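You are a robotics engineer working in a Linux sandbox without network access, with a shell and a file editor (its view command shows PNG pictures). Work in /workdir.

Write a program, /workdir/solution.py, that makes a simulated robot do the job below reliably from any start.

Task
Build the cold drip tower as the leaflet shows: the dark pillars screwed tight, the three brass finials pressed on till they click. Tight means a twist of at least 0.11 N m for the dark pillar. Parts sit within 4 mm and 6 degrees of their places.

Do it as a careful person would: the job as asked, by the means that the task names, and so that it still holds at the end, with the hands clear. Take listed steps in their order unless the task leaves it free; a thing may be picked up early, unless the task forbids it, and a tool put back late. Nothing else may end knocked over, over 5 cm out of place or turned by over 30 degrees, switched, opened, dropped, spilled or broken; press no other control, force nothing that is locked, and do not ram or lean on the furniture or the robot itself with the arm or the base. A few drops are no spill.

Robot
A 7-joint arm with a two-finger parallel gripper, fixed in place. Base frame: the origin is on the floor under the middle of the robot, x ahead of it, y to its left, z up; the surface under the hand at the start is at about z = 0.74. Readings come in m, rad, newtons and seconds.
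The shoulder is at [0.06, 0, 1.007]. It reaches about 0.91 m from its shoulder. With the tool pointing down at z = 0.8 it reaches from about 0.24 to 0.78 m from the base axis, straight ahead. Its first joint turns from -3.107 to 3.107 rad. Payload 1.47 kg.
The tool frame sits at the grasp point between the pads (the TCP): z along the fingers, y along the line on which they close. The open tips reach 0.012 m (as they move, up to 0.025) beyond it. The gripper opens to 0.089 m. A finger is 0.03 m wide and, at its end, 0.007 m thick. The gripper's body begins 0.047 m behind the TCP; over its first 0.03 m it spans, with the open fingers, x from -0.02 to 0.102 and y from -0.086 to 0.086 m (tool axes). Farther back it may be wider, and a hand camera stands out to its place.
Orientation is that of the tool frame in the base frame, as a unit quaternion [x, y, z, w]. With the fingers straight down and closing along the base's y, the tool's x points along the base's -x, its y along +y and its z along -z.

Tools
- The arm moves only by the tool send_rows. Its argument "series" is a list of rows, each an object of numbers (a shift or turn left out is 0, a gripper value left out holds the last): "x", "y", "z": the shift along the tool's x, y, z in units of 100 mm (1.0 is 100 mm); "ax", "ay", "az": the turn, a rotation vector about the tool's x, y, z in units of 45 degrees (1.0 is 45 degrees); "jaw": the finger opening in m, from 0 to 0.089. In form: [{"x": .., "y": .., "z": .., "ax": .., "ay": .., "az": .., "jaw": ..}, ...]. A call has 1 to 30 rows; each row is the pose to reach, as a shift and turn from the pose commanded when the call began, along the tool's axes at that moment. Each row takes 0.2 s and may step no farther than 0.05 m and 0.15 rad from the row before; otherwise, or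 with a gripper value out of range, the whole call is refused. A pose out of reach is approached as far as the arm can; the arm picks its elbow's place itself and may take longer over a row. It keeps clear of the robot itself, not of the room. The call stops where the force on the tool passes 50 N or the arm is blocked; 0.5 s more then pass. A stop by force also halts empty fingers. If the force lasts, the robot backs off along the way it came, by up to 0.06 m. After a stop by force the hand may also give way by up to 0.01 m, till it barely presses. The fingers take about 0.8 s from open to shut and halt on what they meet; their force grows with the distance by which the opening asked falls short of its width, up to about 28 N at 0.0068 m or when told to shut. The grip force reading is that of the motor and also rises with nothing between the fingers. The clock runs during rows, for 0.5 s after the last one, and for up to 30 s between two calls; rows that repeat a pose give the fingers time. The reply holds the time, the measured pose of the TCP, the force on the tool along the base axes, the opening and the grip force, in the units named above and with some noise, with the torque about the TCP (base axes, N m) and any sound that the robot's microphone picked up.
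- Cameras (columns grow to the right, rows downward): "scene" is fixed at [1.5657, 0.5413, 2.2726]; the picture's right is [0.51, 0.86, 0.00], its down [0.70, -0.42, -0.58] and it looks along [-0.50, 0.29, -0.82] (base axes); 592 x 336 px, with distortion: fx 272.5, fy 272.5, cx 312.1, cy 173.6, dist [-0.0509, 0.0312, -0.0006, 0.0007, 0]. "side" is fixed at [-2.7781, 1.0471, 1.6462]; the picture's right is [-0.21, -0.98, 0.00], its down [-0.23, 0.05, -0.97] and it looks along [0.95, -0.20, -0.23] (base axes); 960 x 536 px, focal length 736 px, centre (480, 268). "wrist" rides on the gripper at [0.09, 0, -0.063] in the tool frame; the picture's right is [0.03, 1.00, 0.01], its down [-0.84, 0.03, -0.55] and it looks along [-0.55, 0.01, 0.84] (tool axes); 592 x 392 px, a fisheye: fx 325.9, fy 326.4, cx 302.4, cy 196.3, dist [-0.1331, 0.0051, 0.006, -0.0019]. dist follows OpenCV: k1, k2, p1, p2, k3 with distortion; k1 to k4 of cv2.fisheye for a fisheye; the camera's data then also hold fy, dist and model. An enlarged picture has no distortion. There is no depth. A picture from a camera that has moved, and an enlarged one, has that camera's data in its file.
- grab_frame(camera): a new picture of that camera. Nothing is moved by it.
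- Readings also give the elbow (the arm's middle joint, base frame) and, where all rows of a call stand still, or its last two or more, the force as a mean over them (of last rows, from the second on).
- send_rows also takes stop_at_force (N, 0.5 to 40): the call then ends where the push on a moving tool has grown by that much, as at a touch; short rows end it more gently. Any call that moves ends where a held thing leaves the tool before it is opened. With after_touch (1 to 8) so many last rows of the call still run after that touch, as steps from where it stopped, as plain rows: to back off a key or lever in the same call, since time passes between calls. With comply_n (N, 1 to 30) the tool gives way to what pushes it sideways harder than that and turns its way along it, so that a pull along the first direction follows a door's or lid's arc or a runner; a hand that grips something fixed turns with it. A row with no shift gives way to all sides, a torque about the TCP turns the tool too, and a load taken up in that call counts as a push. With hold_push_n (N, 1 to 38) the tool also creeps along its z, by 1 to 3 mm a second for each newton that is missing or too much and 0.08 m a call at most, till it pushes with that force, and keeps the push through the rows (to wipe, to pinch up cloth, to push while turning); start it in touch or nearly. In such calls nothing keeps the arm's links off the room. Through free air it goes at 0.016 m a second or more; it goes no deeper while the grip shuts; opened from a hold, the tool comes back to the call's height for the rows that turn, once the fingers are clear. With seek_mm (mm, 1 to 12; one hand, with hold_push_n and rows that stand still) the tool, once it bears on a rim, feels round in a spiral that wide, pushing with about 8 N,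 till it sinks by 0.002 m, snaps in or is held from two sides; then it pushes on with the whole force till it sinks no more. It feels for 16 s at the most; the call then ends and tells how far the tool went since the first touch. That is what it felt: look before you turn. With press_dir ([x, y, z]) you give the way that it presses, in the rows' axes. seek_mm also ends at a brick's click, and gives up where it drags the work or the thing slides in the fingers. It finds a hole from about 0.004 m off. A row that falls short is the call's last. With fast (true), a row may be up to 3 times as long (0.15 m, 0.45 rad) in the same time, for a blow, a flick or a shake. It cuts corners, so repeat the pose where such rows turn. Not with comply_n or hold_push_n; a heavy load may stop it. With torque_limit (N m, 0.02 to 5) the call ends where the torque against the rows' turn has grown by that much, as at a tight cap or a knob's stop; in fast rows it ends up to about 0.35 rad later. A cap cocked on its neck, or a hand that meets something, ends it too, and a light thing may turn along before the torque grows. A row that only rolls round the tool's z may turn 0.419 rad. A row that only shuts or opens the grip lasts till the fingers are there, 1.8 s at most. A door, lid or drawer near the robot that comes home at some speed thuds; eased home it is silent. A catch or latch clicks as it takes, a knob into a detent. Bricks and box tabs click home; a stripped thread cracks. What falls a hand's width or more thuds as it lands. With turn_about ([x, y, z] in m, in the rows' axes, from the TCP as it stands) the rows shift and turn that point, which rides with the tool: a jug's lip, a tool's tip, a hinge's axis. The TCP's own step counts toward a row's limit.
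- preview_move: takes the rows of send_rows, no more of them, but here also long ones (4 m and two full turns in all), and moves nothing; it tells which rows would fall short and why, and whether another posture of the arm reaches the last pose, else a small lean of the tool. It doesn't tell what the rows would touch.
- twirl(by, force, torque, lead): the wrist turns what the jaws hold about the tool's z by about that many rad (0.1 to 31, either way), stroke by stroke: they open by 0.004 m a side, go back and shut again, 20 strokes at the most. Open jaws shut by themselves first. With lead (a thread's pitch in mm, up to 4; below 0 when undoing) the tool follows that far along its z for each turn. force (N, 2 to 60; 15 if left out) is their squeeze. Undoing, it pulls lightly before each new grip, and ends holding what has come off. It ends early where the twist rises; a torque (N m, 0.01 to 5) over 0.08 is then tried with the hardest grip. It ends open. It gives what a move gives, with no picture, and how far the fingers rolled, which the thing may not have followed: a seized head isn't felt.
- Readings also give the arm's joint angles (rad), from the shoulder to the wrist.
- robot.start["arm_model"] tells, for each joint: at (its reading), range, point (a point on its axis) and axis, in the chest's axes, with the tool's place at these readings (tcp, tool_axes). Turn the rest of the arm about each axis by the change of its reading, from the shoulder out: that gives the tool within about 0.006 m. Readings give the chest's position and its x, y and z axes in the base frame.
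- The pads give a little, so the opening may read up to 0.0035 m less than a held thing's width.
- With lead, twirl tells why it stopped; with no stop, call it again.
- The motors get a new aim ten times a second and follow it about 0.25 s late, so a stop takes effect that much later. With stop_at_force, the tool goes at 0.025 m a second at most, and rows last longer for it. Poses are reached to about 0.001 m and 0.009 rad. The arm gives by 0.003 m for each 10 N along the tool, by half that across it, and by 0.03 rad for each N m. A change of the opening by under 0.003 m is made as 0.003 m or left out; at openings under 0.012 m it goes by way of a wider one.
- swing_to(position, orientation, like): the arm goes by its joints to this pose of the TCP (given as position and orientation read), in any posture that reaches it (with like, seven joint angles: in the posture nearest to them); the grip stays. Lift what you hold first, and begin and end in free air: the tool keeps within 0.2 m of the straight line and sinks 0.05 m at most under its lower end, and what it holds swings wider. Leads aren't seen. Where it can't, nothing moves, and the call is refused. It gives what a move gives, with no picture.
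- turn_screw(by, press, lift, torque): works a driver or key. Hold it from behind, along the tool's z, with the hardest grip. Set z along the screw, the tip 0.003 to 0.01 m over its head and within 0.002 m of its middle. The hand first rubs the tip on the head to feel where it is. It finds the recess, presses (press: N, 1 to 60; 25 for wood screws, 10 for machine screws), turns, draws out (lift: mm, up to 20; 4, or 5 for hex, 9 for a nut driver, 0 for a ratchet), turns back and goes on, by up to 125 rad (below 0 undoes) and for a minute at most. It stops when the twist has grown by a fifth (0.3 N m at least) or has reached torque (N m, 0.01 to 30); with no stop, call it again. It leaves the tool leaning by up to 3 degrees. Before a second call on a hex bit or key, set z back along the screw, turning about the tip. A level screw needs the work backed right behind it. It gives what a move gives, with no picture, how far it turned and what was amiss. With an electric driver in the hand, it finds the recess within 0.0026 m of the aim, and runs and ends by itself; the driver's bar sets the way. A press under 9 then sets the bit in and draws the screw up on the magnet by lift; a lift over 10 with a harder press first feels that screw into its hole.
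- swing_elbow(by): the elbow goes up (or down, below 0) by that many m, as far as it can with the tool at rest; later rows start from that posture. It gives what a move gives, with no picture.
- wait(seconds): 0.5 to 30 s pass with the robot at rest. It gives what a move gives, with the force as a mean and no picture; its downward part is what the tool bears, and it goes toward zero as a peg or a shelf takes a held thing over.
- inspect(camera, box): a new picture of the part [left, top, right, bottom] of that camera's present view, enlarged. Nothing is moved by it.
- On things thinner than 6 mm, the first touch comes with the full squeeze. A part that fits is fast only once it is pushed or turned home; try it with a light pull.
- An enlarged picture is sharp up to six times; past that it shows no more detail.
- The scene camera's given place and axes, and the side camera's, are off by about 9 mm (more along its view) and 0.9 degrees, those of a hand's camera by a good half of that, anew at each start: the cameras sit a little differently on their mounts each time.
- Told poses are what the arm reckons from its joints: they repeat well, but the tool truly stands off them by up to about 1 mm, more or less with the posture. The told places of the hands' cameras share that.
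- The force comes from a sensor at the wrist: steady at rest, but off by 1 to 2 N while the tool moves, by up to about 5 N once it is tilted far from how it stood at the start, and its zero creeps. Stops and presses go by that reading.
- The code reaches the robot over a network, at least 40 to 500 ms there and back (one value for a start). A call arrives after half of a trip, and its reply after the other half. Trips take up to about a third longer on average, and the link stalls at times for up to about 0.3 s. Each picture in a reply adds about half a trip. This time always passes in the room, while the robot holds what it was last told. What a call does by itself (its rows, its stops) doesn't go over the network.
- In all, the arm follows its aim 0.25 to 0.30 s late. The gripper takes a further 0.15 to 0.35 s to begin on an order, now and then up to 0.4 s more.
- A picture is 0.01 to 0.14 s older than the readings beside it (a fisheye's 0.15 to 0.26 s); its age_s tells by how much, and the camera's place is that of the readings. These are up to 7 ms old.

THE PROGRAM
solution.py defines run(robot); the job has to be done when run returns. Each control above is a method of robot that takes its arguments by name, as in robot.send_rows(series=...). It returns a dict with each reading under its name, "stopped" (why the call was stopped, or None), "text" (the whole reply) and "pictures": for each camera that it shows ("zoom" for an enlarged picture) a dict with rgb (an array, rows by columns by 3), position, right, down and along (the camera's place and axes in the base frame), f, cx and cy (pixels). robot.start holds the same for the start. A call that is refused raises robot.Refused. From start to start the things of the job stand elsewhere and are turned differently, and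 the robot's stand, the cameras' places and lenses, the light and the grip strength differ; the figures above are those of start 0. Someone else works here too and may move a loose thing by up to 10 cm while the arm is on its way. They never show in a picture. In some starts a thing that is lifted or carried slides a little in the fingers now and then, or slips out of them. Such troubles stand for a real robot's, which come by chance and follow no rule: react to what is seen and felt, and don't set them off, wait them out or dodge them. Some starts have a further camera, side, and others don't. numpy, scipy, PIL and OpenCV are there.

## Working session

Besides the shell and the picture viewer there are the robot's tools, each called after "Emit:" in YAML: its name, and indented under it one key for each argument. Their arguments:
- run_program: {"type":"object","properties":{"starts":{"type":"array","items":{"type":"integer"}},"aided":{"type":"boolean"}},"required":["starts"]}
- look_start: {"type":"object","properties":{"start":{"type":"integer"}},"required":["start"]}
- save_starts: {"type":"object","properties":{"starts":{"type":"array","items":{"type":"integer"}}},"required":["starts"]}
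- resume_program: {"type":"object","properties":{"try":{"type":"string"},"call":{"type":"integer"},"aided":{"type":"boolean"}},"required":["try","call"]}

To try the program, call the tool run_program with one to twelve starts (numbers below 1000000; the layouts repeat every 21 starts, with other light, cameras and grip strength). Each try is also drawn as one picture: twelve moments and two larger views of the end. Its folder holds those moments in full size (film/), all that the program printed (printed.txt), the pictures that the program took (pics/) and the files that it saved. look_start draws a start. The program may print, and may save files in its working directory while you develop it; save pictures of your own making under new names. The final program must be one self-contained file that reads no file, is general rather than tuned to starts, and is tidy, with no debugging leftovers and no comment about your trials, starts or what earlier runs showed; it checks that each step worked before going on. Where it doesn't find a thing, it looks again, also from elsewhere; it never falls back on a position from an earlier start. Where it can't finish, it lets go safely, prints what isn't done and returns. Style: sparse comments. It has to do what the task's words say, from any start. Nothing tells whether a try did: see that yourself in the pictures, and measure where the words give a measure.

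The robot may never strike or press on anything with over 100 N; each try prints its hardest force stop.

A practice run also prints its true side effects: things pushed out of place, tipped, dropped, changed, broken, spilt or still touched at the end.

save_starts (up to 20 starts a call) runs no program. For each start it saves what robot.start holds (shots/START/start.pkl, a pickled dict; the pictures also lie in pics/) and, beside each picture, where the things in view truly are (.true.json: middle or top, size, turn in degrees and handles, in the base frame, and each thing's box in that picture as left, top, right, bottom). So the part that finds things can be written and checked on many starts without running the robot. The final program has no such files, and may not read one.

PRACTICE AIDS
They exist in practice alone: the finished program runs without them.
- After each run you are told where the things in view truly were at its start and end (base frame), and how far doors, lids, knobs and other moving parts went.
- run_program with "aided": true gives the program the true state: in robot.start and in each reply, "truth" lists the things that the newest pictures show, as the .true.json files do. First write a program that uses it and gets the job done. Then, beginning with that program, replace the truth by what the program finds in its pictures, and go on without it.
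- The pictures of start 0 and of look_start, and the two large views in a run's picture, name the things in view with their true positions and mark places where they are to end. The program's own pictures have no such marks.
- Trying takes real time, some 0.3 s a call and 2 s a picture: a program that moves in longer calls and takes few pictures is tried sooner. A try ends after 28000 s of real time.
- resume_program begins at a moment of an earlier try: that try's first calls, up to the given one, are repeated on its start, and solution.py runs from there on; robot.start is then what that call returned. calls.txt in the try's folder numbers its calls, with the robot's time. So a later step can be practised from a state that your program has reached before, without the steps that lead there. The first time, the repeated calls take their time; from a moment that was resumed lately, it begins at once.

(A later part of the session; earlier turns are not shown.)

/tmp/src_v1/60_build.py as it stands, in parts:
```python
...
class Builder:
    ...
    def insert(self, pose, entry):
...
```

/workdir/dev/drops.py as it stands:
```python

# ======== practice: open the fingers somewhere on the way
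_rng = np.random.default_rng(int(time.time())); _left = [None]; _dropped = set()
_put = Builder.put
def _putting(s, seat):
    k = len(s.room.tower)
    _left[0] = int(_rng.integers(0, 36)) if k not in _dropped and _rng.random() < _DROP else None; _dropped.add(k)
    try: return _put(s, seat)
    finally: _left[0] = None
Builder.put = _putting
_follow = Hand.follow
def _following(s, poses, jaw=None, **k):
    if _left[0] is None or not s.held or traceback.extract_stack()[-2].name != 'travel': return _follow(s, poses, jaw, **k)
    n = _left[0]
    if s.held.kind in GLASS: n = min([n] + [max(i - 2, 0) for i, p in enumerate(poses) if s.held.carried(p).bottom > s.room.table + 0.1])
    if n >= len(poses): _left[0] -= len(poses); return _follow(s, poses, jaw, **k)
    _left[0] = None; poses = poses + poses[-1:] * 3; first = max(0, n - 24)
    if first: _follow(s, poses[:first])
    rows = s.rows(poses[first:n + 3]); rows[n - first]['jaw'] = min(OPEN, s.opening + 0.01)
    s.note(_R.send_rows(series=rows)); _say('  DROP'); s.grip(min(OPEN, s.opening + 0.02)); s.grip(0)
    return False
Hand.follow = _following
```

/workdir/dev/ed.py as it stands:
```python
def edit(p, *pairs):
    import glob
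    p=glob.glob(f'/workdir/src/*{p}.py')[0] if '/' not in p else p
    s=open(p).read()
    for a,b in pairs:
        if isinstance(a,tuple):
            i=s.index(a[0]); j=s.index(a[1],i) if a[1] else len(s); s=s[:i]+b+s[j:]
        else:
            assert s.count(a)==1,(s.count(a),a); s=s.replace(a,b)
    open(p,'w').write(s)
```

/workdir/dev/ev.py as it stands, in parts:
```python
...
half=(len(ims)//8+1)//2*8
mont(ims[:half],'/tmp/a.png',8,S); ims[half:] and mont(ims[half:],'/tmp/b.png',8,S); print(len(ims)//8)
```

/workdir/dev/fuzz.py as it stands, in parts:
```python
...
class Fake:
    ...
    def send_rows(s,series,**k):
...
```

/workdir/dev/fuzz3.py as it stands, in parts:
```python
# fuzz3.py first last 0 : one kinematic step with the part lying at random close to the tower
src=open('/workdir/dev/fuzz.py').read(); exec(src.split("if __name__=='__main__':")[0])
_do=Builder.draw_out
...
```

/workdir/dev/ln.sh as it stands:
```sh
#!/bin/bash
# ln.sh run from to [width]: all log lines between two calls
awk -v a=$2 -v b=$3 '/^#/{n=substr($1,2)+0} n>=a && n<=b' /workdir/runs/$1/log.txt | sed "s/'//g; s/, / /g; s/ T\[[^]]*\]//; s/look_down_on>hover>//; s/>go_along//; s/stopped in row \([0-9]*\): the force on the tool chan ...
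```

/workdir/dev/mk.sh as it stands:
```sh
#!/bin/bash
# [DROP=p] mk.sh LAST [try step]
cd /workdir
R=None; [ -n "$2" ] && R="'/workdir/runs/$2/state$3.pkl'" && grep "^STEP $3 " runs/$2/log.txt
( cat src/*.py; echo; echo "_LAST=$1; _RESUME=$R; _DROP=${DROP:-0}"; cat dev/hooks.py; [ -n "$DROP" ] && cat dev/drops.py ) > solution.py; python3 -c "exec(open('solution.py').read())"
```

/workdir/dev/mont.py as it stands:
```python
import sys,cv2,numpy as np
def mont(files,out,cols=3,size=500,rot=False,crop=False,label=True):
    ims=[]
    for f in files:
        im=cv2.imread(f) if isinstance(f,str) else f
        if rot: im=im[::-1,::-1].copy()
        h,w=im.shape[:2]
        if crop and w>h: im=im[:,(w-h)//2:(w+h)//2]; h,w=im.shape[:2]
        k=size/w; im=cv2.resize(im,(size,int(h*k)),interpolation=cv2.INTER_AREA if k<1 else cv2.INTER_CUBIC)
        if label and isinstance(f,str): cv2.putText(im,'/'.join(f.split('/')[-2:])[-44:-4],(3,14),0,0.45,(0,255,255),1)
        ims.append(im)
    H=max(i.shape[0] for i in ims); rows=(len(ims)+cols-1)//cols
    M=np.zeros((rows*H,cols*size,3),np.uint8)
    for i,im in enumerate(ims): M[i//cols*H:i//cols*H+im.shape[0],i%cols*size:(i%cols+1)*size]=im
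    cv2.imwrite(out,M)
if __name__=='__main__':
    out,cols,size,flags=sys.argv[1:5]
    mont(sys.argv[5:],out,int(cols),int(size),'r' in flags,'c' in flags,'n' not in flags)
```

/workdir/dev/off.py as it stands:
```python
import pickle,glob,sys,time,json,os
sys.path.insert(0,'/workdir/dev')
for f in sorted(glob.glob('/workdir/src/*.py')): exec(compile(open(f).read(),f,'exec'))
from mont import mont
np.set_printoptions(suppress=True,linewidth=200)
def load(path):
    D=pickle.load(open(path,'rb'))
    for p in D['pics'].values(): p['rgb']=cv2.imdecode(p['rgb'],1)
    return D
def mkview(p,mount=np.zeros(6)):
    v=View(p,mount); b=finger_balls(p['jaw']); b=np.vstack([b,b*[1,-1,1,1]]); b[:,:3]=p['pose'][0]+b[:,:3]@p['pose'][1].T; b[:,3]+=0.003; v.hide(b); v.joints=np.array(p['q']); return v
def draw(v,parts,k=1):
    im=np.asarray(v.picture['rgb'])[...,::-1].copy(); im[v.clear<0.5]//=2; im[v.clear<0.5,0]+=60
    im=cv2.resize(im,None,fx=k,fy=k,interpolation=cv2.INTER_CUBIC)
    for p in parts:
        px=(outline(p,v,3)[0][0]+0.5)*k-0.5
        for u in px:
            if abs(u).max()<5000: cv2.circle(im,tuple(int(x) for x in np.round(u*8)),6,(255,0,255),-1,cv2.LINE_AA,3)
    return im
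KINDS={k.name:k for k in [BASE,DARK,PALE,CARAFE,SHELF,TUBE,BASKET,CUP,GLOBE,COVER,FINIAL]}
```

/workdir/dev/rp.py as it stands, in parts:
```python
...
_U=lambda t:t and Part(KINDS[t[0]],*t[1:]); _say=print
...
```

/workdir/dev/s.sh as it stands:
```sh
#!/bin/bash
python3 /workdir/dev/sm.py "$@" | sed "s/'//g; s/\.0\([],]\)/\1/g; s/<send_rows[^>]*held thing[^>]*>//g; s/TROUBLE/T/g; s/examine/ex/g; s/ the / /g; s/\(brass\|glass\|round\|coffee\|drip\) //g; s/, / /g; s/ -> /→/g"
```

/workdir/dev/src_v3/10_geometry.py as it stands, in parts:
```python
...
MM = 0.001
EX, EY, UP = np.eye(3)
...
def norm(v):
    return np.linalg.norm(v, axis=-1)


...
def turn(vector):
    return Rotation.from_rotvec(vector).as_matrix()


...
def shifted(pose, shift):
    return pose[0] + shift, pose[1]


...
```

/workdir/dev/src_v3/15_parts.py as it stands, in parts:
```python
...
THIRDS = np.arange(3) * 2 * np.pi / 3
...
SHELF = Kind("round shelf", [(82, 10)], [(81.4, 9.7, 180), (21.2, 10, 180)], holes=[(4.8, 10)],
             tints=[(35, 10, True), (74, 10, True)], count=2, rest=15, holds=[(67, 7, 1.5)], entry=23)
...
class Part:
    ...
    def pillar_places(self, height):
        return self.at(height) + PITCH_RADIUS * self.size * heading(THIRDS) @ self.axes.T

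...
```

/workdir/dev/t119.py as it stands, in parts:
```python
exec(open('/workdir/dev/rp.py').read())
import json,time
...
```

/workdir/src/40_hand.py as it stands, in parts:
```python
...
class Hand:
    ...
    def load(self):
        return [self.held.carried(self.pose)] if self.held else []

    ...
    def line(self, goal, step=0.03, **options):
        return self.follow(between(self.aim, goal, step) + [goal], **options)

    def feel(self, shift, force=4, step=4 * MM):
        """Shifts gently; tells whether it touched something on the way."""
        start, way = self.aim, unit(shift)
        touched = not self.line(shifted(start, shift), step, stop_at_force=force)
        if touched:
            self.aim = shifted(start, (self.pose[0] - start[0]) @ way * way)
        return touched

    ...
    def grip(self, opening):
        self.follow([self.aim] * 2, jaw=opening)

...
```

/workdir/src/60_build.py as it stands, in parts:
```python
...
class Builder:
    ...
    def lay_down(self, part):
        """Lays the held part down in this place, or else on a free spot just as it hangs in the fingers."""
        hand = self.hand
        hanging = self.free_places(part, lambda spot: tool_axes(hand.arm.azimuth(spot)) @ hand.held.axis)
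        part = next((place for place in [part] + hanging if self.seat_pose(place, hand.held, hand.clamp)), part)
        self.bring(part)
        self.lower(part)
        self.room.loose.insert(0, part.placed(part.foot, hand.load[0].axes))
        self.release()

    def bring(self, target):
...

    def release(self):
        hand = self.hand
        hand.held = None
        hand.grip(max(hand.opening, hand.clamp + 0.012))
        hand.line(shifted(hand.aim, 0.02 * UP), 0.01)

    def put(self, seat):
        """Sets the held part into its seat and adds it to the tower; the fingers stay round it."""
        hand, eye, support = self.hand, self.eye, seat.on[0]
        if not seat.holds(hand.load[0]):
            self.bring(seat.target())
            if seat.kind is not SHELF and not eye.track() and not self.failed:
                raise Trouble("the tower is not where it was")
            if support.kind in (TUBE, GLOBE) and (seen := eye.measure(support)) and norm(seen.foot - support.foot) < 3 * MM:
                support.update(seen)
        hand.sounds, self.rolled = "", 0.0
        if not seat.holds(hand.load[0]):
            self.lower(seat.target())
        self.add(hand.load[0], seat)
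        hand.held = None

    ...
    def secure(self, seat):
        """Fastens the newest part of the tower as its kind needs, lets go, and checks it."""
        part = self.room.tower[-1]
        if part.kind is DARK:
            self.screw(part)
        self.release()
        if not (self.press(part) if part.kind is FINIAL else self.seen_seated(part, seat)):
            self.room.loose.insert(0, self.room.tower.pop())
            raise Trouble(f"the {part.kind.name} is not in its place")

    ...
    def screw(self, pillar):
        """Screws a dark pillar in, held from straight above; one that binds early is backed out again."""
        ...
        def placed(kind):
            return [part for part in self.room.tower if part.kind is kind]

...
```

Emit:
run_program:
  starts: [133]

```text
start 133: the program ran to its end; ended at 2563 s after 1306 calls; force stops 0; side effects: none; picture: runs/057_start133/film.png
truly, at the start (base frame, m): tower base middle [0.548, -0.189, 0.753], turned 84.0 degrees; glass carafe middle [0.396, -0.403, 0.78], turned 84.0 degrees; round shelf middle [0.391, 0.115, 0.755], turned -123.0 degrees; round shelf middle [0.574, 0.075, 0.755], turned -49.0 degrees; glass tube middle [0.332, -0.095, 0.777], turned -175.0 degrees; coffee basket middle [0.29, -0.223, 0.77], turned 54.0 degrees; pale pillar middle [0.537, -0.355, 0.828], turned 170.0 degrees; pale pillar middle [0.553, -0.385, 0.828], turned 72.0 degrees; pale pillar middle [0.58, -0.478, 0.828], turned 34.0 degrees; brass drip cup middle [0.563, -0.545, 0.783], turned -87.0 degrees; glass globe middle [0.438, 0.255, 0.786], turned -112.0 degrees; globe cover middle [0.623, 0.352, 0.752], turned 18.0 degrees; dark pillar middle [0.491, -0.365, 0.813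], turned -29.0 degrees; dark pillar middle [0.504, -0.421, 0.813], turned 46.0 degrees; dark pillar middle [0.518, -0.477, 0.813], turned -108.0 degrees; brass finial middle [0.313, 0.261, 0.745], turned -16.0 degrees
truly, at the end (base frame, m): tower base middle [0.548, -0.189, 0.753], turned 84.0 degrees; glass carafe middle [0.548, -0.189, 0.807], turned 22.0 degrees; round shelf middle [0.547, -0.189, 0.871], turned -156.0 degrees; round shelf middle [0.577, -0.252, 0.898], turned -15.0 degrees; glass tube middle [0.548, -0.189, 0.905], turned -174.0 degrees; coffee basket middle [0.547, -0.188, 0.922], turned 80.0 degrees; pale pillar middle [0.484, -0.182, 0.948], turned -153.0 degrees; pale pillar middle [0.579, -0.263, 0.949], turned 132.0 degrees; pale pillar middle [0.584, -0.137, 0.948], turned 54.0 degrees; brass drip cup middle [0.563, -0.545, 0.783], turned -87.0 degrees; glass globe middle [0.438, 0.255, 0.786], turned -112.0 degrees; globe cover middle [0.623, 0.352, 0.752], turned 18.0 degrees; dark pillar middle [0.585, -0.138, 0.821], turned 21.0 degrees; dark pillar middle [0.485, -0.183, 0.821], turned 165.0 degrees; dark pillar middle [0.573, -0.247, 0.821], turned -60.0 degrees; brass finial middle [0.313, 0.261, 0.745], turned -16.0 degrees
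Stopped: no round shelf is to be seen. Not done: round shelf, brass finial, brass finial, brass finial, brass drip cup, glass globe, globe cover.
```

```bash
cd /workdir && dev/s.sh 057 | cut -c1-2500; grep -n "^STEP" runs/057_start133/log.txt | tail -4
```

```text
057_start133 s0.9557 cNone cNone stock s0.9559 |1dar 3.6 tw17.8! |2dar 3.6 tw17.6! |3dar 3.6 tw17.6! |4car  <T 206 carafe slipped from fingers> <SLIP 206 carafe h 60 d 181 w 30> <ex 244 carafe (0.72 [379,-371,774] 2)→(0.86 [379,-371,781] 0)> 0.4 |5she 1.1 |6tub 0.8 |7bas 0.5 |8pal 1.4 |9pal c.66 0.3 |10pal  <T 409 pale pillar slipped from fingers> <SLIP 409 pale h 129 d 197 w 0> <ex 448 pale (0.6 [555,-386,807] 179)→(0.87 [555,-386,827] 0)> 1.2 |11she 0.6 m505she:F0.26/0.0 m508she:F0.26/0.0 U m511she:F0.32/0.0 m514she:F0.3/0.0 <T 514 shelf is not in its place> m528pal:F0.43/0.0 cNone <ex 543 shelf (0 [547,-190,1005] 0)→None [(0.3 [546,-186,951] 6)]> <T 543 there is no shelf where one seemed to be> <ex 577 shelf (0 [547,-189,999] 0)→None [(0.32 [549,-186,951] 1)]> <ex 595 shelf (0.26 [512,-256,768] 17)→None [(0.62 [541,-203,766] 26)]> <ex 608 shelf (0 [597,-189,880] 0)→None [(0.59 [547,-189,872] 0)]> <ex 620 shelf (0 [522,-146,880] 0)→None [(0.77 [547,-189,873] 0)]> <ex 632 shelf (0 [522,-232,880] 0)→None [(0.62 [547,-189,872] 1)]> <ex 691 shelf (0 [547,-189,999] 0)→None [(0.33 [551,-186,951] 4)]> <ex 709 shelf (0.35 [620,-222,778] 47)→None [(0.34 [581,-217,772] 16)]> <ex 729 shelf (0.33 [583,-243,775] 41)→None [(0.37 [559,-236,800] 27)]> <ex 742 shelf (0 [597,-189,880] 0)→None [(0.6 [547,-188,871] 1)]> <ex 754 shelf (0 [522,-146,880] 0)→None [(0.76 [547,-189,873] 1)]> <ex 766 shelf (0 [522,-232,880] 0)→None [(0.62 [547,-189,872] 1)]> m773pal:F0.48/0.0 <ex 826 shelf (0 [547,-189,999] 0)→None [(0.32 [550,-186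,952] 4)]> <ex 838 shelf (0.41 [610,83,792] 47)→None [(0.18 [641,76,739] 13)]> <ex 850 shelf (0.26 [612,63,784] 27)→None [(0.18 [642,76,737] 11)]> <ex 863 shelf (0 [597,-189,880] 0)→None [(0.59 [547,-188,871] 1)]> <ex 875 shelf (0 [522,-146,880] 0)→None [(0.75 [547,-189,873] 0)]> <ex 887 shelf (0 [522,-232,880] 0)→None [(0.64 [547,-189,873] 2)]> <ex 979 shelf (0 [547,-189,999] 0)→None [(0.32 [547,-186,951] 4)]> <ex 998 shelf (0.4 [560,-151,794] 47)→None [(0.27 [564,-171,780] 17)]> <ex 1011 shelf (0 [597,-189,880] 0)→None [(0.58 [547,-189,872] 1)]> <ex 1023 shelf (0 [522,-146,880] 0)→None [(0.74 [547,-189,873] 0)]> <ex 1035 shelf (0 [522,-232,880] 0)→None [(0.63 [547,-189,872] 1)]> <ex 1088 shelf (0 [547,-189,999] 0)→None [(0.32 [548,-186,950] 3)]> <ex 1101 shelf (0.25 [718,-64,773] 35)→None [(0.24 [726,-45,784] 41)]> <ex 1114 shelf (0 [597,-189,880] 0)→None [(0.58 [547,-188,872] 0)]> <ex 1126 shelf (0 [522,-146,880] 0)→None [(0.76 [547,-189,873] 0)]> <ex

336:STEP 8 pale pillar after call 351 cpu 103
362:STEP 9 pale pillar after call 375 cpu 105
388:STEP 10 pale pillar after call 399 cpu 107
458:STEP 11 round shelf after call 472 cpu 134
```

View /workdir/runs/057_start133/film.png

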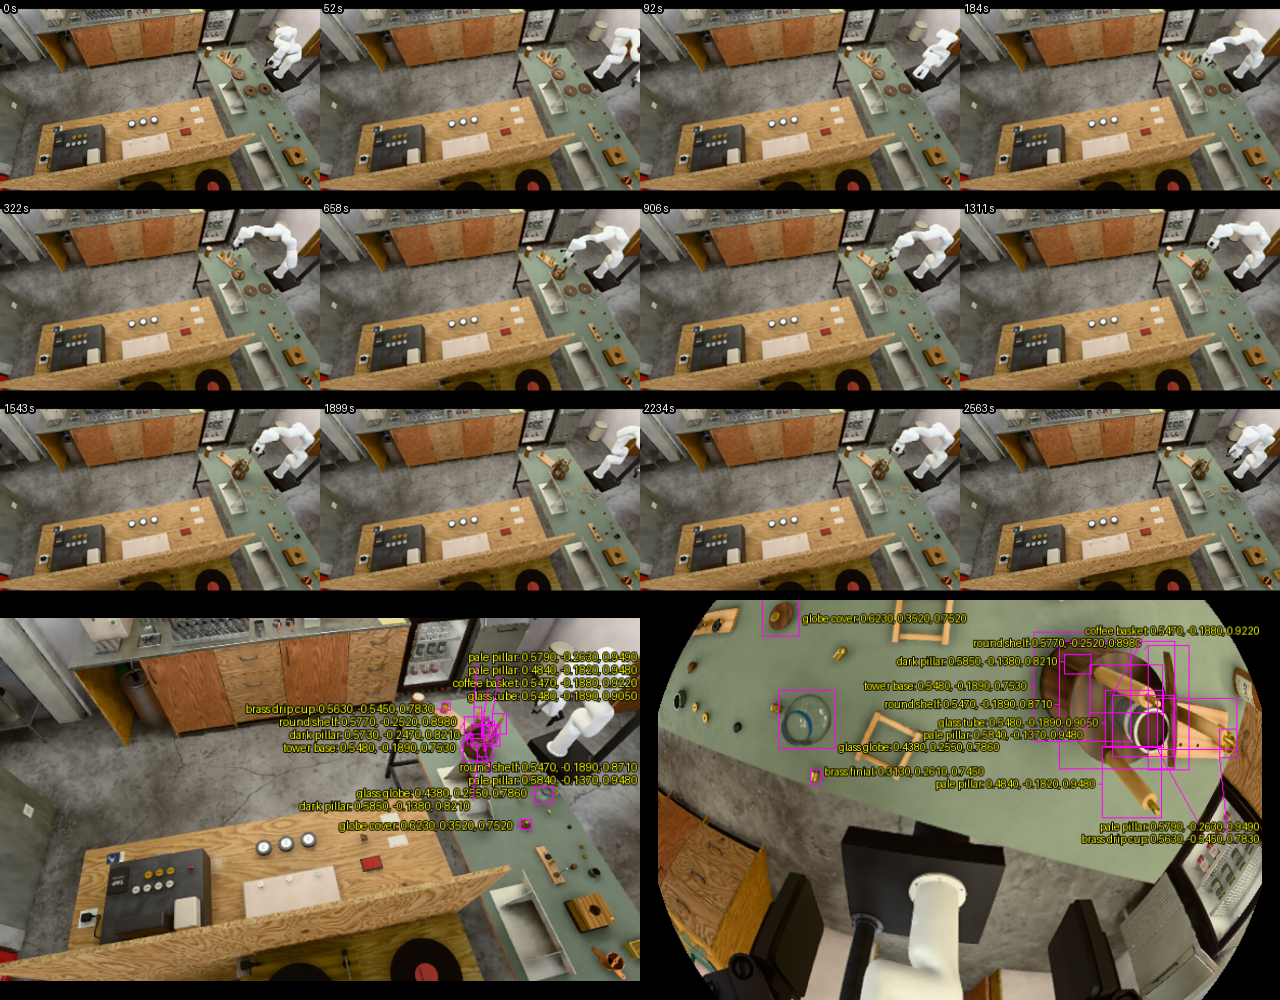

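```bash
cd /workdir && dev/ln.sh 057_start133 472 508 190; ls runs/057_start133/v0{47,48,49,50,51}*; python3 - <<'EOF'
import sys,glob,cv2
sys.path.insert(0,'/workdir/dev')
from mont import mont
fs=[f for f in sorted(glob.glob('/workdir/runs/057_start133/v0*.jpg')) if 472<=int(f.split('/')[-1][1:5])<=514]
ims=[]
for f in fs:
    im=cv2.imread(f); h,w=im.shape[:2]; s=max(h,w)
    im=cv2.resize(cv2.copyMakeBorder(im,0,s-h,0,s-w,0),(330,330),interpolation=cv2.INTER_AREA); cv2.putText(im,f.split('/')[-1],(3,14),0,0.5,(0,255,255),1); ims.append(im)
mont(ims,'/tmp/a.png',4,330)
EOF
```

```text
#473 1050s fetch>check_studs>go>travel>swing swing_to  p[530.9,-182.7,1158.7] F[-0.1,-0.2,0.2] w88.8 q[-0.3,0.2,-0.0,1.3,0.0,1.7,-0.3] 
#474 1051s fetch>check_studs>measure>zoom>rest 1  p[531.2,-183.1,1158.6] F[-0.2,-0.4,0.2] w88.8 q[-0.3,0.2,-0.0,1.3,0.0,1.7,-0.3] 
  measure 475 pale True 0.97 [584.7,-138.5,875.6] moved [-0.3,-0.3,0.0] axis [-0.003,0.002] spin 19.3
#476 1052s fetch>check_studs>measure>zoom>rest 1  p[531.1,-183.1,1158.6] F[-0.2,-0.4,0.3] w88.8 q[-0.3,0.2,-0.0,1.3,0.0,1.7,-0.3] 
  measure 477 pale True 0.94 [484.8,-183.5,875.6] moved [0.1,-0.9,0.0] axis [-0.007,0.0] spin 39.4
#478 1054s fetch>check_studs>measure>zoom>rest 1  p[531.1,-183.1,1158.6] F[-0.2,-0.4,0.3] w88.8 q[-0.3,0.2,-0.0,1.3,0.0,1.7,-0.3] 
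  measure 479 pale True 1.0 [573.4,-246.8,875.6] moved [0.4,0.3,0.0] axis [-0.003,-0.002] spin -160.0
#480 1056s fetch>locate>travel>swing swing_to  p[574.2,29.2,1010.9] F[-0.2,-0.3,0.4] w88.8 q[0.1,0.1,0.0,1.8,-0.0,1.2,0.1] 
#481 1058s fetch>locate>travel 4  p[574.7,29.1,891.1] F[-0.2,-0.4,0.3] w88.8 q[0.1,0.2,0.0,2.0,-0.0,0.9,0.1] 
#482 1059s fetch>locate>confirm>zoom>rest 1  p[574.6,29.1,891.6] F[-0.1,-0.4,0.5] w88.8 q[0.1,0.2,0.0,2.0,-0.0,0.9,0.1] 
  confirm 483 shelf (0.98 [575.0,74.1,755.7] moved [-0.0,-0.8,-0.7] axis [0.004,0.007,1.0])
#484 1061s fetch>pick>grasp>hover>travel>grip 2  p[574.7,29.1,891.6] F[-0.1,-0.4,0.5] w80.1 q[0.1,0.2,0.0,2.0,-0.0,0.9,0.1] 
#485 1063s fetch>pick>grasp>hover>travel>swing swing_to  p[566.6,119.4,891.5] F[0.0,-0.5,0.3] w80.1 q[0.2,0.2,0.0,2.0,-0.0,0.9,0.0] 
#486 1069s fetch>pick>grasp>settle 22 {5} p[566.6,119.0,787.6] F[-0.4,-0.4,0.3] w80.1 q[0.2,0.4,0.0,2.0,-0.0,0.7,0.1] 
#487 1070s fetch>pick>grasp>settle 2  p[566.1,120.5,787.5] F[-0.2,-0.3,0.3] w80.1 q[0.2,0.4,0.0,2.0,-0.0,0.7,0.1] 
#488 1072s fetch>pick>grasp>settle 2  p[566.0,120.4,786.5] F[-0.2,-0.3,0.3] w80.1 q[0.2,0.4,0.0,2.0,-0.0,0.7,0.1] 
#489 1073s fetch>pick>grasp>settle 2  p[565.6,119.4,786.8] F[-0.3,-0.3,0.3] w80.1 q[0.2,0.4,0.0,2.0,-0.0,0.7,0.1] 
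#490 1074s fetch>pick>grasp>feel 5 {4} p[565.9,119.6,772.4] F[-0.3,-0.3,0.4] w80.1 q[0.2,0.5,0.0,2.0,-0.0,0.7,0.1] 
#491 1077s fetch>pick>grasp>grip 2  p[566.0,119.7,772.7] F[-0.2,-0.2,0.4] w63.6 q[0.2,0.5,0.0,2.0,-0.0,0.7,0.1] 
#492 1079s fetch>pick>feel 8 {8} p[566.2,119.8,802.3] F[-0.3,-0.3,-0.8] w63.6 q[0.2,0.4,0.0,2.0,-0.0,0.7,0.0] 
#493 1083s put>bring>hover>travel 13  p[507.2,-7.9,937.1] F[-0.2,-0.3,-0.8] w63.6 q[0.1,-0.0,-0.1,2.2,-0.0,1.0,0.1] 
#494 1088s put>bring>hover>travel 18  p[528.1,-147.7,1083.3] F[-0.1,-0.2,-0.7] w63.6 q[-0.1,0.0,-0.2,1.7,0.0,1.4,-0.7] 
#495 1089s put>bring>measure_held>zoom>rest 1  p[528.1,-147.8,1083.5] F[-0.1,-0.2,-0.8] w63.6 q[-0.1,0.0,-0.2,1.7,0.0,1.4,-0.7] 
  held 496 shelf 0.9 foot moved [0.2,-0.1,0.8] turned [0.002,0.004,-0.0]
#497 1092s put>lower>settle 9 {5} p[527.5,-147.3,1048.5] F[-0.3,-0.1,-0.8] w63.6 q[-0.1,0.0,-0.2,1.8,0.0,1.3,-0.7] 
#498 1096s put>lower>feel 18 {4} p[527.5,-147.8,1022.8] F[-0.2,0.0,0.9] w63.6 q[-0.1,0.0,-0.2,1.8,0.0,1.3,-0.7] touch16
  lowered 498 True [-0.4,-0.4,0.6] F [-0.2,0.0,0.9]
#499 1098s secure>release>grip 2  p[527.6,-147.8,1022.4] F[-0.2,-0.1,-0.4] w75.3 q[-0.1,0.0,-0.2,1.8,0.0,1.3,-0.7] 
#500 1100s secure>release 4  p[527.5,-147.5,1042.3] F[-0.3,-0.3,-0.7] w75.3 q[-0.1,0.0,-0.2,1.8,0.0,1.3,-0.7] 
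#501 1101s secure>seen_seated>travel 1  p[527.3,-147.6,1076.1] F[-0.2,-0.5,-0.7] w75.3 q[-0.1,0.0,-0.2,1.7,0.0,1.4,-0.7] 
#502 1102s e>seen_seated>travel>grip 2  p[527.1,-147.8,1075.0] F[-0.1,-0.3,-0.7] w88.8 q[-0.1,0.0,-0.2,1.7,0.0,1.4,-0.7] 
#503 1104s >seen_seated>travel>swing swing_to  p[527.3,-146.9,1139.4] F[-0.1,-0.2,-0.7] w88.8 q[-0.3,0.1,0.0,1.5,-0.0,1.6,-0.7] 
#504 1105s secure>seen_seated>measure>zoom>rest 1  p[527.3,-147.1,1139.0] F[-0.2,-0.4,-0.7] w88.8 q[-0.3,0.1,0.0,1.5,-0.0,1.6,-0.7] 
  measure 505 shelf False 0.26 [546.7,-190.1,999.8] moved [0.0,0.0,0.0] axis [-0.0,0.0] spin 54.2
#506 1107s secure>seen_seated>go>travel>swing swing_to  p[529.6,-202.5,1158.0] F[-0.2,-0.2,-0.6] w88.8 q[-0.4,0.2,-0.0,1.3,0.0,1.7,-1.2] 
#507 1108s secure>seen_seated>measure>zoom>rest 1  p[529.5,-202.1,1158.0] F[-0.2,-0.2,-0.7] w88.8 q[-0.4,0.2,-0.0,1.3,0.0,1.7,-1.2] 
  measure 508 shelf False 0.26 [546.7,-190.1,999.8] moved [0.0,0.0,0.0] axis [-0.0,0.0] spin 54.2
runs/057_start133/v0472_tower_pale.jpg
runs/057_start133/v0475_tower_pale.jpg
runs/057_start133/v0477_tower_pale.jpg
runs/057_start133/v0479_tower_pale.jpg
runs/057_start133/v0483_see_shelf.jpg
runs/057_start133/v0496_held_shelf.jpg
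runs/057_start133/v0505_tower_shelf.jpg
runs/057_start133/v0508_tower_shelf.jpg
runs/057_start133/v0511_tower_shelf.jpg
runs/057_start133/v0514_tower_shelf.jpg
```

View /tmp/a.png

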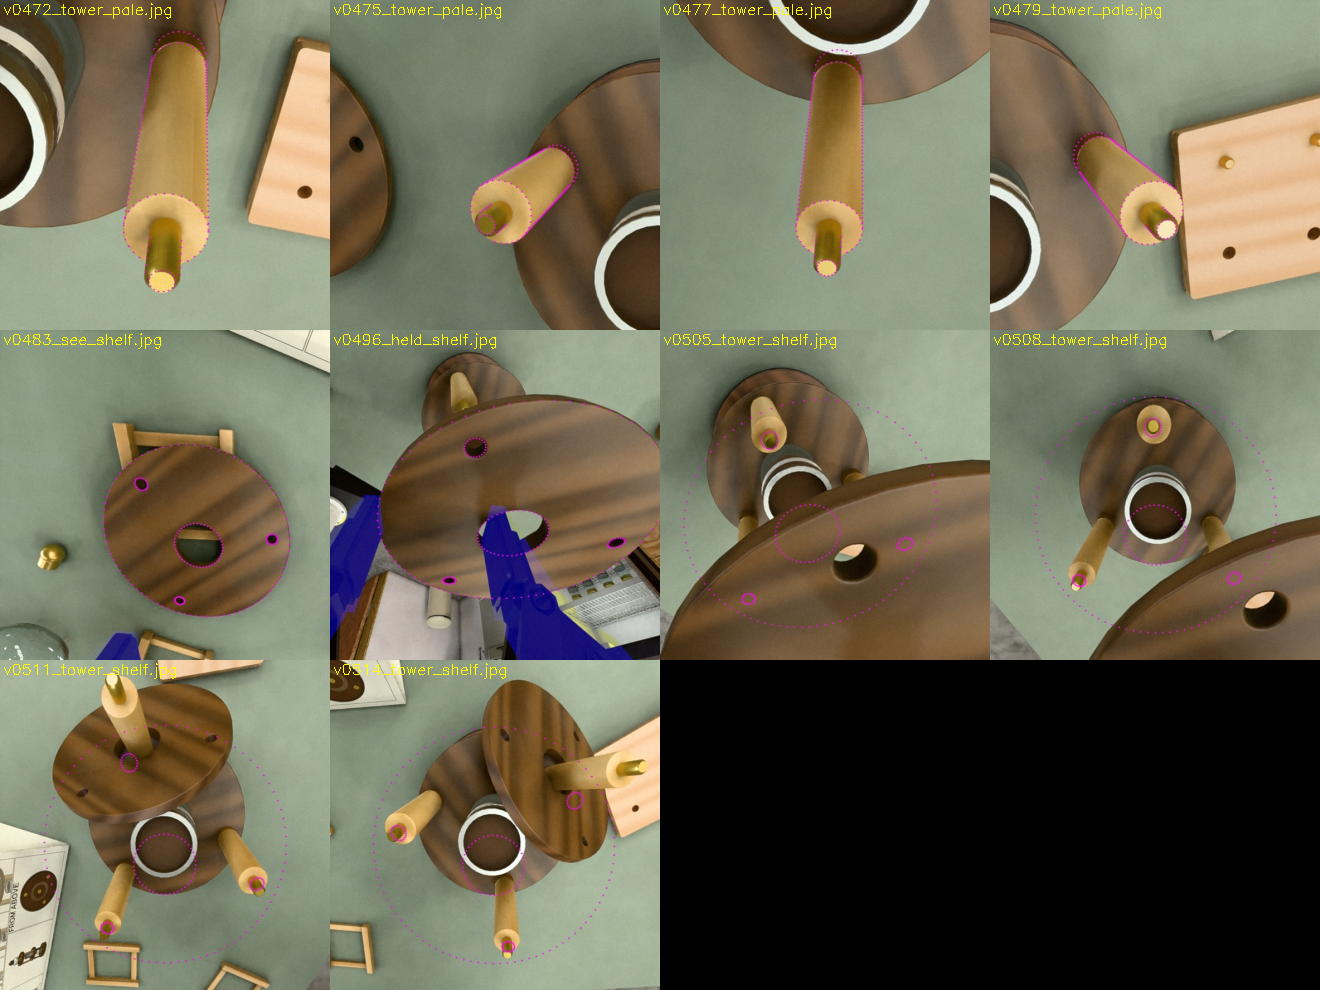

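```bash
cd /workdir && cat > dev/t_rel.py <<'EOF'
import glob,re,json,collections,numpy as np
D=collections.defaultdict(list)
for f in sorted(glob.glob('/workdir/runs/0[3-9]*/log.txt')):
    kind=None; rec={}; size=None
    for l in open(f):
        if l.startswith('  cal '): size=float(l.split()[-1])
        if l.startswith('STEP'): kind=' '.join(l.split()[2:4]); rec={}
        m=re.match(r'#(\d+) \S+ (\S+) .* p(\[.*?\]) F(\[.*?\]) T(\[.*?\]) w([\d.]+)',l)
        if not m: continue
        who,F,w=m[2],np.array(json.loads(m[4])),float(m[6])
        if who.endswith('grasp>settle'): rec['empty']=F
        if who.endswith('grasp>grip'): rec['w']=w; rec['gf']=F
        if who.endswith('lower>settle'): rec['held']=F
        if who.endswith('secure>release>grip'): rec['open']=F
        if who.endswith('secure>release') and {'empty','held','open'}<=set(rec):
            D[kind].append((f.split('/')[-2],m[1],size,rec['w'],*(round(x[2]-rec['empty'][2],1) for x in (rec['held'],rec['open'],F)))); rec={}
for k,v in D.items():
    a=np.array([x[4:] for x in v]); print(k,len(v),'held',np.percentile(a[:,0],[0,5,50,95,100]).round(1),'open',np.percentile(a[:,1],[0,5,50,95,100]).round(1),'lifted',np.percentile(a[:,2],[0,1,50,99,100]).round(1))
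for x in sorted(D['round shelf'],key=lambda x:x[6])[:6]: print(*x)
print(sorted(x[2] for x in D['round shelf'] if x[2])[:30])
EOF
python3 dev/t_rel.py; awk '/^#49[0-9] |^#50[0-4] /' runs/057_start133/log.txt | grep -o "^#[0-9]*\| F\[[^]]*\] T\[[^]]*\] w[0-9.]*" | paste - - 
```

```text
dark pillar 184 held [-1.4 -0.8 -0.4 -0.1  0.3] open [-0.7 -0.5 -0.1  0.3  0.9] lifted [-0.9 -0.7 -0.1  0.5  0.5]
glass carafe 61 held [-2.  -1.7 -1.2 -0.8 -0.6] open [-0.6 -0.4  0.   0.3  0.4] lifted [-0.7 -0.7 -0.2  0.2  0.3]
round shelf 118 held [-2.  -1.7 -1.3 -0.8 -0.4] open [-1.  -0.4  0.   0.3  0.5] lifted [-1.  -0.7 -0.2  0.3  0.3]
glass tube 61 held [-1.4 -1.3 -0.8 -0.4 -0.3] open [-0.4 -0.3  0.1  0.4  0.6] lifted [-0.7 -0.6 -0.1  0.4  0.5]
coffee basket 59 held [-1.5 -1.3 -0.9 -0.4 -0.2] open [-0.6 -0.3  0.   0.4  0.5] lifted [-0.8 -0.7 -0.2  0.5  0.7]
pale pillar 173 held [-1.4 -1.2 -0.7 -0.3  0.3] open [-0.5 -0.3  0.1  0.5  0.6] lifted [-0.8 -0.7 -0.1  0.3  0.8]
brass finial 166 held [-4.  -2.2 -0.4  2.5  4.5] open [-3.8 -1.7  0.1  3.   4.9] lifted [-4.2 -3.6 -0.2  4.3  4.5]
brass drip 55 held [-2.1 -2.1 -1.7 -1.1 -0.9] open [-0.7 -0.6 -0.2  0.2  0.3] lifted [-1.1 -0.9 -0.1  0.4  0.4]
glass globe 55 held [-2.2 -2.1 -1.5 -1.1 -0.6] open [-0.8 -0.6  0.   0.3  0.4] lifted [-0.8 -0.7 -0.2  0.3  0.3]
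globe cover 55 held [-1.1 -0.8 -0.5 -0.2 -0.1] open [-0.6 -0.3  0.   0.3  0.5] lifted [-0.7 -0.6 -0.1  0.3  0.4]
057_start133 500 0.9559 63.6 -1.1 -0.7 -1.0
035_start46 434 1.0419 69.3 -1.8 -1.0 -0.7
040_start69 392 0.9234 63.3 -1.5 -0.4 -0.7
040_start70 394 0.9555 63.6 -1.3 -0.2 -0.6
044_start79 452 0.9598 64.8 -1.3 -0.3 -0.6
035_start47 434 0.9566 63.7 -1.4 -0.4 -0.5
[0.9234, 0.9234, 0.9258, 0.9258, 0.9258, 0.9258, 0.926, 0.9265, 0.9265, 0.9271, 0.9271, 0.9273, 0.9273, 0.9279, 0.9279, 0.9283, 0.9283, 0.9289, 0.9289, 0.9292, 0.9292, 0.9407, 0.9407, 0.9408, 0.9408, 0.9413, 0.9413, 0.9449, 0.9449, 0.9451]
#490	 F[-0.3,-0.3,0.4] T[0.02,-0.03,-0.02] w80.1
#491	 F[-0.2,-0.2,0.4] T[0.02,-0.02,0.01] w63.6
#492	 F[-0.3,-0.3,-0.8] T[0.07,-0.04,-0.01] w63.6
#493	 F[-0.2,-0.3,-0.8] T[0.07,-0.03,-0.02] w63.6
#494	 F[-0.1,-0.2,-0.7] T[0.05,0.0,-0.01] w63.6
#495	 F[-0.1,-0.2,-0.8] T[0.05,-0.01,-0.01] w63.6
#497	 F[-0.3,-0.1,-0.8] T[0.04,-0.02,-0.02] w63.6
#498	 F[-0.2,0.0,0.9] T[0.0,0.05,-0.01] w63.6
#499	 F[-0.2,-0.1,-0.4] T[0.08,-0.02,-0.01] w75.3
#500	 F[-0.3,-0.3,-0.7] T[0.07,-0.01,-0.02] w75.3
#501	 F[-0.2,-0.5,-0.7] T[0.09,-0.01,-0.01] w75.3
#502	 F[-0.1,-0.3,-0.7] T[0.09,0.02,-0.02] w88.8
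#503	 F[-0.1,-0.2,-0.7] T[0.07,0.02,-0.01] w88.8
#504	 F[-0.2,-0.4,-0.7] T[0.1,0.0,-0.01] w88.8
```

View /workdir/runs/057_start133/v0496_held_shelf.jpg

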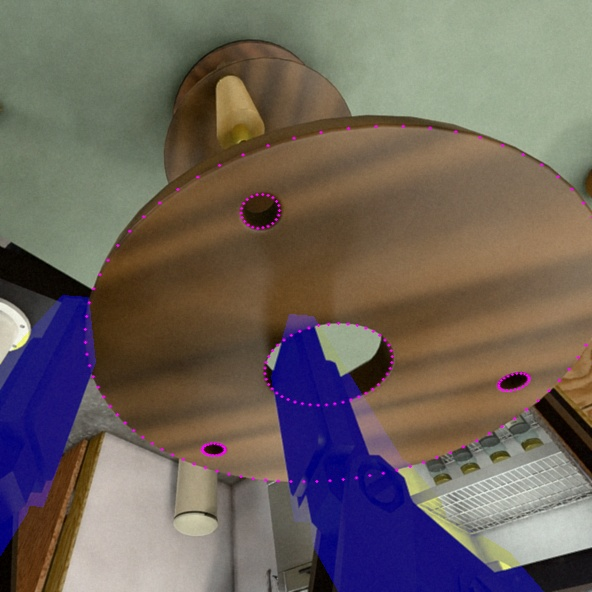

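```bash
cd /workdir && sed -n '497,500p' runs/057_start133/calls.txt; cat > solution.py <<'EOF'
def run(robot):
    def go(tag, rows, **k):
        r = robot.send_rows(series=rows, **k); print(tag, r['position'], r['force'], r['torque'], r['grip_width'], r['stopped'])
    go('open', [{'jaw': 0.0756}, {}])
    go('up6', [{'z': -0.06}] * 3)
    robot.grab_frame(camera='wrist')
    go('dip', [{'z': 0.04}, {'z': 0.08}, {'z': 0.11}, {'z': 0.13}, {'z': 0.13}], stop_at_force=8)
    go('up', [{'z': -0.07}, {'z': -0.15}, {'z': -0.15}, {'z': -0.15}])
    robot.grab_frame(camera='wrist')
    go('up', [{'z': -0.1}, {'z': -0.2}, {'z': -0.3}, {'z': -0.4}, {'z': -0.4}, {'z': -0.4}])
    robot.grab_frame(camera='wrist')
EOF
```

```text
497 1092.3 s send_rows
498 1096.3 s send_rows
499 1097.9 s send_rows
500 1099.7 s send_rows
```

Emit:
resume_program:
  try: "057_start133"
  call: 498

```text
start 133: the program ran to its end; ended at 1107 s after 8 calls; force stops 0; side effects: none; picture: runs/058_start133/film.png
truly, at the start (base frame, m): tower base middle [0.548, -0.189, 0.753], turned 84.0 degrees; glass carafe middle [0.396, -0.403, 0.78], turned 84.0 degrees; round shelf middle [0.391, 0.115, 0.755], turned -123.0 degrees; round shelf middle [0.574, 0.075, 0.755], turned -49.0 degrees; glass tube middle [0.332, -0.095, 0.777], turned -175.0 degrees; coffee basket middle [0.29, -0.223, 0.77], turned 54.0 degrees; pale pillar middle [0.537, -0.355, 0.828], turned 170.0 degrees; pale pillar middle [0.553, -0.385, 0.828], turned 72.0 degrees; pale pillar middle [0.58, -0.478, 0.828], turned 34.0 degrees; brass drip cup middle [0.563, -0.545, 0.783], turned -87.0 degrees; glass globe middle [0.438, 0.255, 0.786], turned -112.0 degrees; globe cover middle [0.623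, 0.352, 0.752], turned 18.0 degrees; dark pillar middle [0.491, -0.365, 0.813], turned -29.0 degrees; dark pillar middle [0.504, -0.421, 0.813], turned 46.0 degrees; dark pillar middle [0.518, -0.477, 0.813], turned -108.0 degrees; brass finial middle [0.313, 0.261, 0.745], turned -16.0 degrees
truly, at the end (base frame, m): tower base middle [0.548, -0.189, 0.753], turned 84.0 degrees; glass carafe middle [0.548, -0.189, 0.807], turned 22.0 degrees; round shelf middle [0.547, -0.189, 0.871], turned -156.0 degrees; round shelf middle [0.548, -0.189, 1.005], turned -36.0 degrees; glass tube middle [0.547, -0.19, 0.905], turned -175.0 degrees; coffee basket middle [0.549, -0.189, 0.922], turned 80.0 degrees; pale pillar middle [0.484, -0.183, 0.948], turned -153.0 degrees; pale pillar middle [0.573, -0.247, 0.948], turned 123.0 degrees; pale pillar middle [0.584, -0.138, 0.948], turned 54.0 degrees; brass drip cup middle [0.563, -0.545, 0.783], turned -87.0 degrees; glass globe middle [0.438, 0.255, 0.786], turned -112.0 degrees; globe cover middle [0.623, 0.352, 0.752], turned 18.0 degrees; dark pillar middle [0.585, -0.138, 0.821], turned 21.0 degrees; dark pillar middle [0.485, -0.183, 0.821], turned 165.0 degrees; dark pillar middle [0.573, -0.247, 0.821], turned -60.0 degrees; brass finial middle [0.313, 0.261, 0.745], turned -16.0 degrees
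open [0.5274, -0.1476, 1.0223] [-0.3, -0.1, -0.7] [0.07, -0.01, -0.01] 0.0753 None
up6 [0.5275, -0.1473, 1.0285] [-0.2, -0.2, -0.7] [0.07, 0.01, -0.02] 0.0753 None
dip [0.5274, -0.1475, 1.0163] [-0.1, -0.3, 0.6] [0.03, -0.02, 0.0] 0.0753 None
up [0.5272, -0.1476, 1.031] [-0.3, -0.2, 0.3] [0.01, -0.05, -0.03] 0.0753 None
up [0.5276, -0.1477, 1.0707] [-0.1, -0.3, 0.3] [0.02, -0.02, -0.02] 0.0753 None
```

```bash
cd /workdir && grep -n "release(" src/*.py && python3 - <<'EOF'
exec(open('/workdir/dev/ed.py').read())
edit('build',
(('    def release(self):','    def put(self'),'''    def release(self, kind=None):
        """Lets go and rises; a shelf can cling to the finger in its hole, so that is first pushed on through."""
        hand, above = self.hand, shifted(self.hand.aim, 0.02 * UP)
        hand.held = None
        hand.grip(max(hand.opening, hand.clamp + 0.012))
        if kind is SHELF:
            hand.feel(-8 * MM * UP, 4, 2 * MM)
        hand.line(above, 0.01)

'''),
('''        self.room.loose.insert(0, part.placed(part.foot, hand.load[0].axes))
        self.release()
''','''        self.room.loose.insert(0, part.placed(part.foot, hand.load[0].axes))
        self.release(part.kind)
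'''),
('''            self.screw(part)
        self.release()
''','''            self.screw(part)
        self.release(part.kind)
'''))
exec(open('/workdir/dev/rp.py').read())
st=pickle.load(open('runs/057_start133/state10.pkl','rb')); T=[_U(p) for p in st['tower']]
sh=T[5]
for _ in range(3):
    if norm(sh.pillar_places(10)[2][:2]-[.585,-.138])>0.01: sh.axes=turn(THIRDS[1]*UP)@sh.axes
for k in (0,1): T[8+k].foot=sh.pillar_places(10)[k]
print(sh.pillar_places(10))
st['tower']=[(p.kind.name,p.size,p.foot,p.axes,p.score) for p in T]; st['aim']=None; st['n']=558
pickle.dump(st,open('runs/057_start133/state99.pkl','wb'))
EOF
dev/mk.sh 11 057_start133 99
```

```text
src/60_build.py:181:            self.release()
src/60_build.py:292:        self.release()
src/60_build.py:331:    def release(self):
src/60_build.py:361:        self.release()
src/60_build.py:380:            self.release()
src/60_build.py:445:            self.release()
src/60_build.py:524:                self.release()
[[ 0.48401434 -0.18388856  0.8755721 ]
 [ 0.57316044 -0.24708847  0.87557743]
 [ 0.58332011 -0.13828573  0.87557294]]
```

Emit:
resume_program:
  try: "055_start133"
  call: 558

```text
start 133: the program ran to its end; ended at 1433 s after 91 calls; force stops 0; side effects: none; picture: runs/059_start133/film.png
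truly, at the start (base frame, m): tower base middle [0.548, -0.189, 0.753], turned 84.0 degrees; glass carafe middle [0.396, -0.403, 0.78], turned 84.0 degrees; round shelf middle [0.391, 0.115, 0.755], turned -123.0 degrees; round shelf middle [0.574, 0.075, 0.755], turned -49.0 degrees; glass tube middle [0.332, -0.095, 0.777], turned -175.0 degrees; coffee basket middle [0.29, -0.223, 0.77], turned 54.0 degrees; pale pillar middle [0.537, -0.355, 0.828], turned 170.0 degrees; pale pillar middle [0.553, -0.385, 0.828], turned 72.0 degrees; pale pillar middle [0.58, -0.478, 0.828], turned 34.0 degrees; brass drip cup middle [0.563, -0.545, 0.783], turned -87.0 degrees; glass globe middle [0.438, 0.255, 0.786], turned -112.0 degrees; globe cover middle [0.623, 0.352, 0.752], turned 18.0 degrees; dark pillar middle [0.491, -0.365, 0.813], turned -29.0 degrees; dark pillar middle [0.504, -0.421, 0.813], turned 46.0 degrees; dark pillar middle [0.518, -0.477, 0.813], turned -108.0 degrees; brass finial middle [0.313, 0.261, 0.745], turned -16.0 degrees
truly, at the end (base frame, m): tower base middle [0.548, -0.189, 0.753], turned 84.0 degrees; glass carafe middle [0.547, -0.189, 0.807], turned 124.0 degrees; round shelf middle [0.548, -0.189, 0.871], turned -156.0 degrees; round shelf middle [0.575, 0.075, 0.755], turned -48.0 degrees; glass tube middle [0.548, -0.189, 0.905], turned -175.0 degrees; coffee basket middle [0.548, -0.189, 0.922], turned 75.0 degrees; pale pillar middle [0.573, -0.247, 0.948], turned -160.0 degrees; pale pillar middle [0.643, -0.181, 0.746], turned -169.0 degrees; pale pillar middle [0.485, -0.182, 0.948], turned 54.0 degrees; brass drip cup middle [0.563, -0.545, 0.783], turned -87.0 degrees; glass globe middle [0.438, 0.255, 0.786], turned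 -112.0 degrees; globe cover middle [0.623, 0.352, 0.752], turned 18.0 degrees; dark pillar middle [0.585, -0.138, 0.821], turned 22.0 degrees; dark pillar middle [0.485, -0.183, 0.821], turned 165.0 degrees; dark pillar middle [0.574, -0.247, 0.821], turned -55.0 degrees; brass finial middle [0.313, 0.261, 0.745], turned -16.0 degrees
Stopped: no pale pillar is to be seen. Not done: pale pillar, round shelf, brass finial, brass finial, brass finial, brass drip cup, glass globe, globe cover.
```

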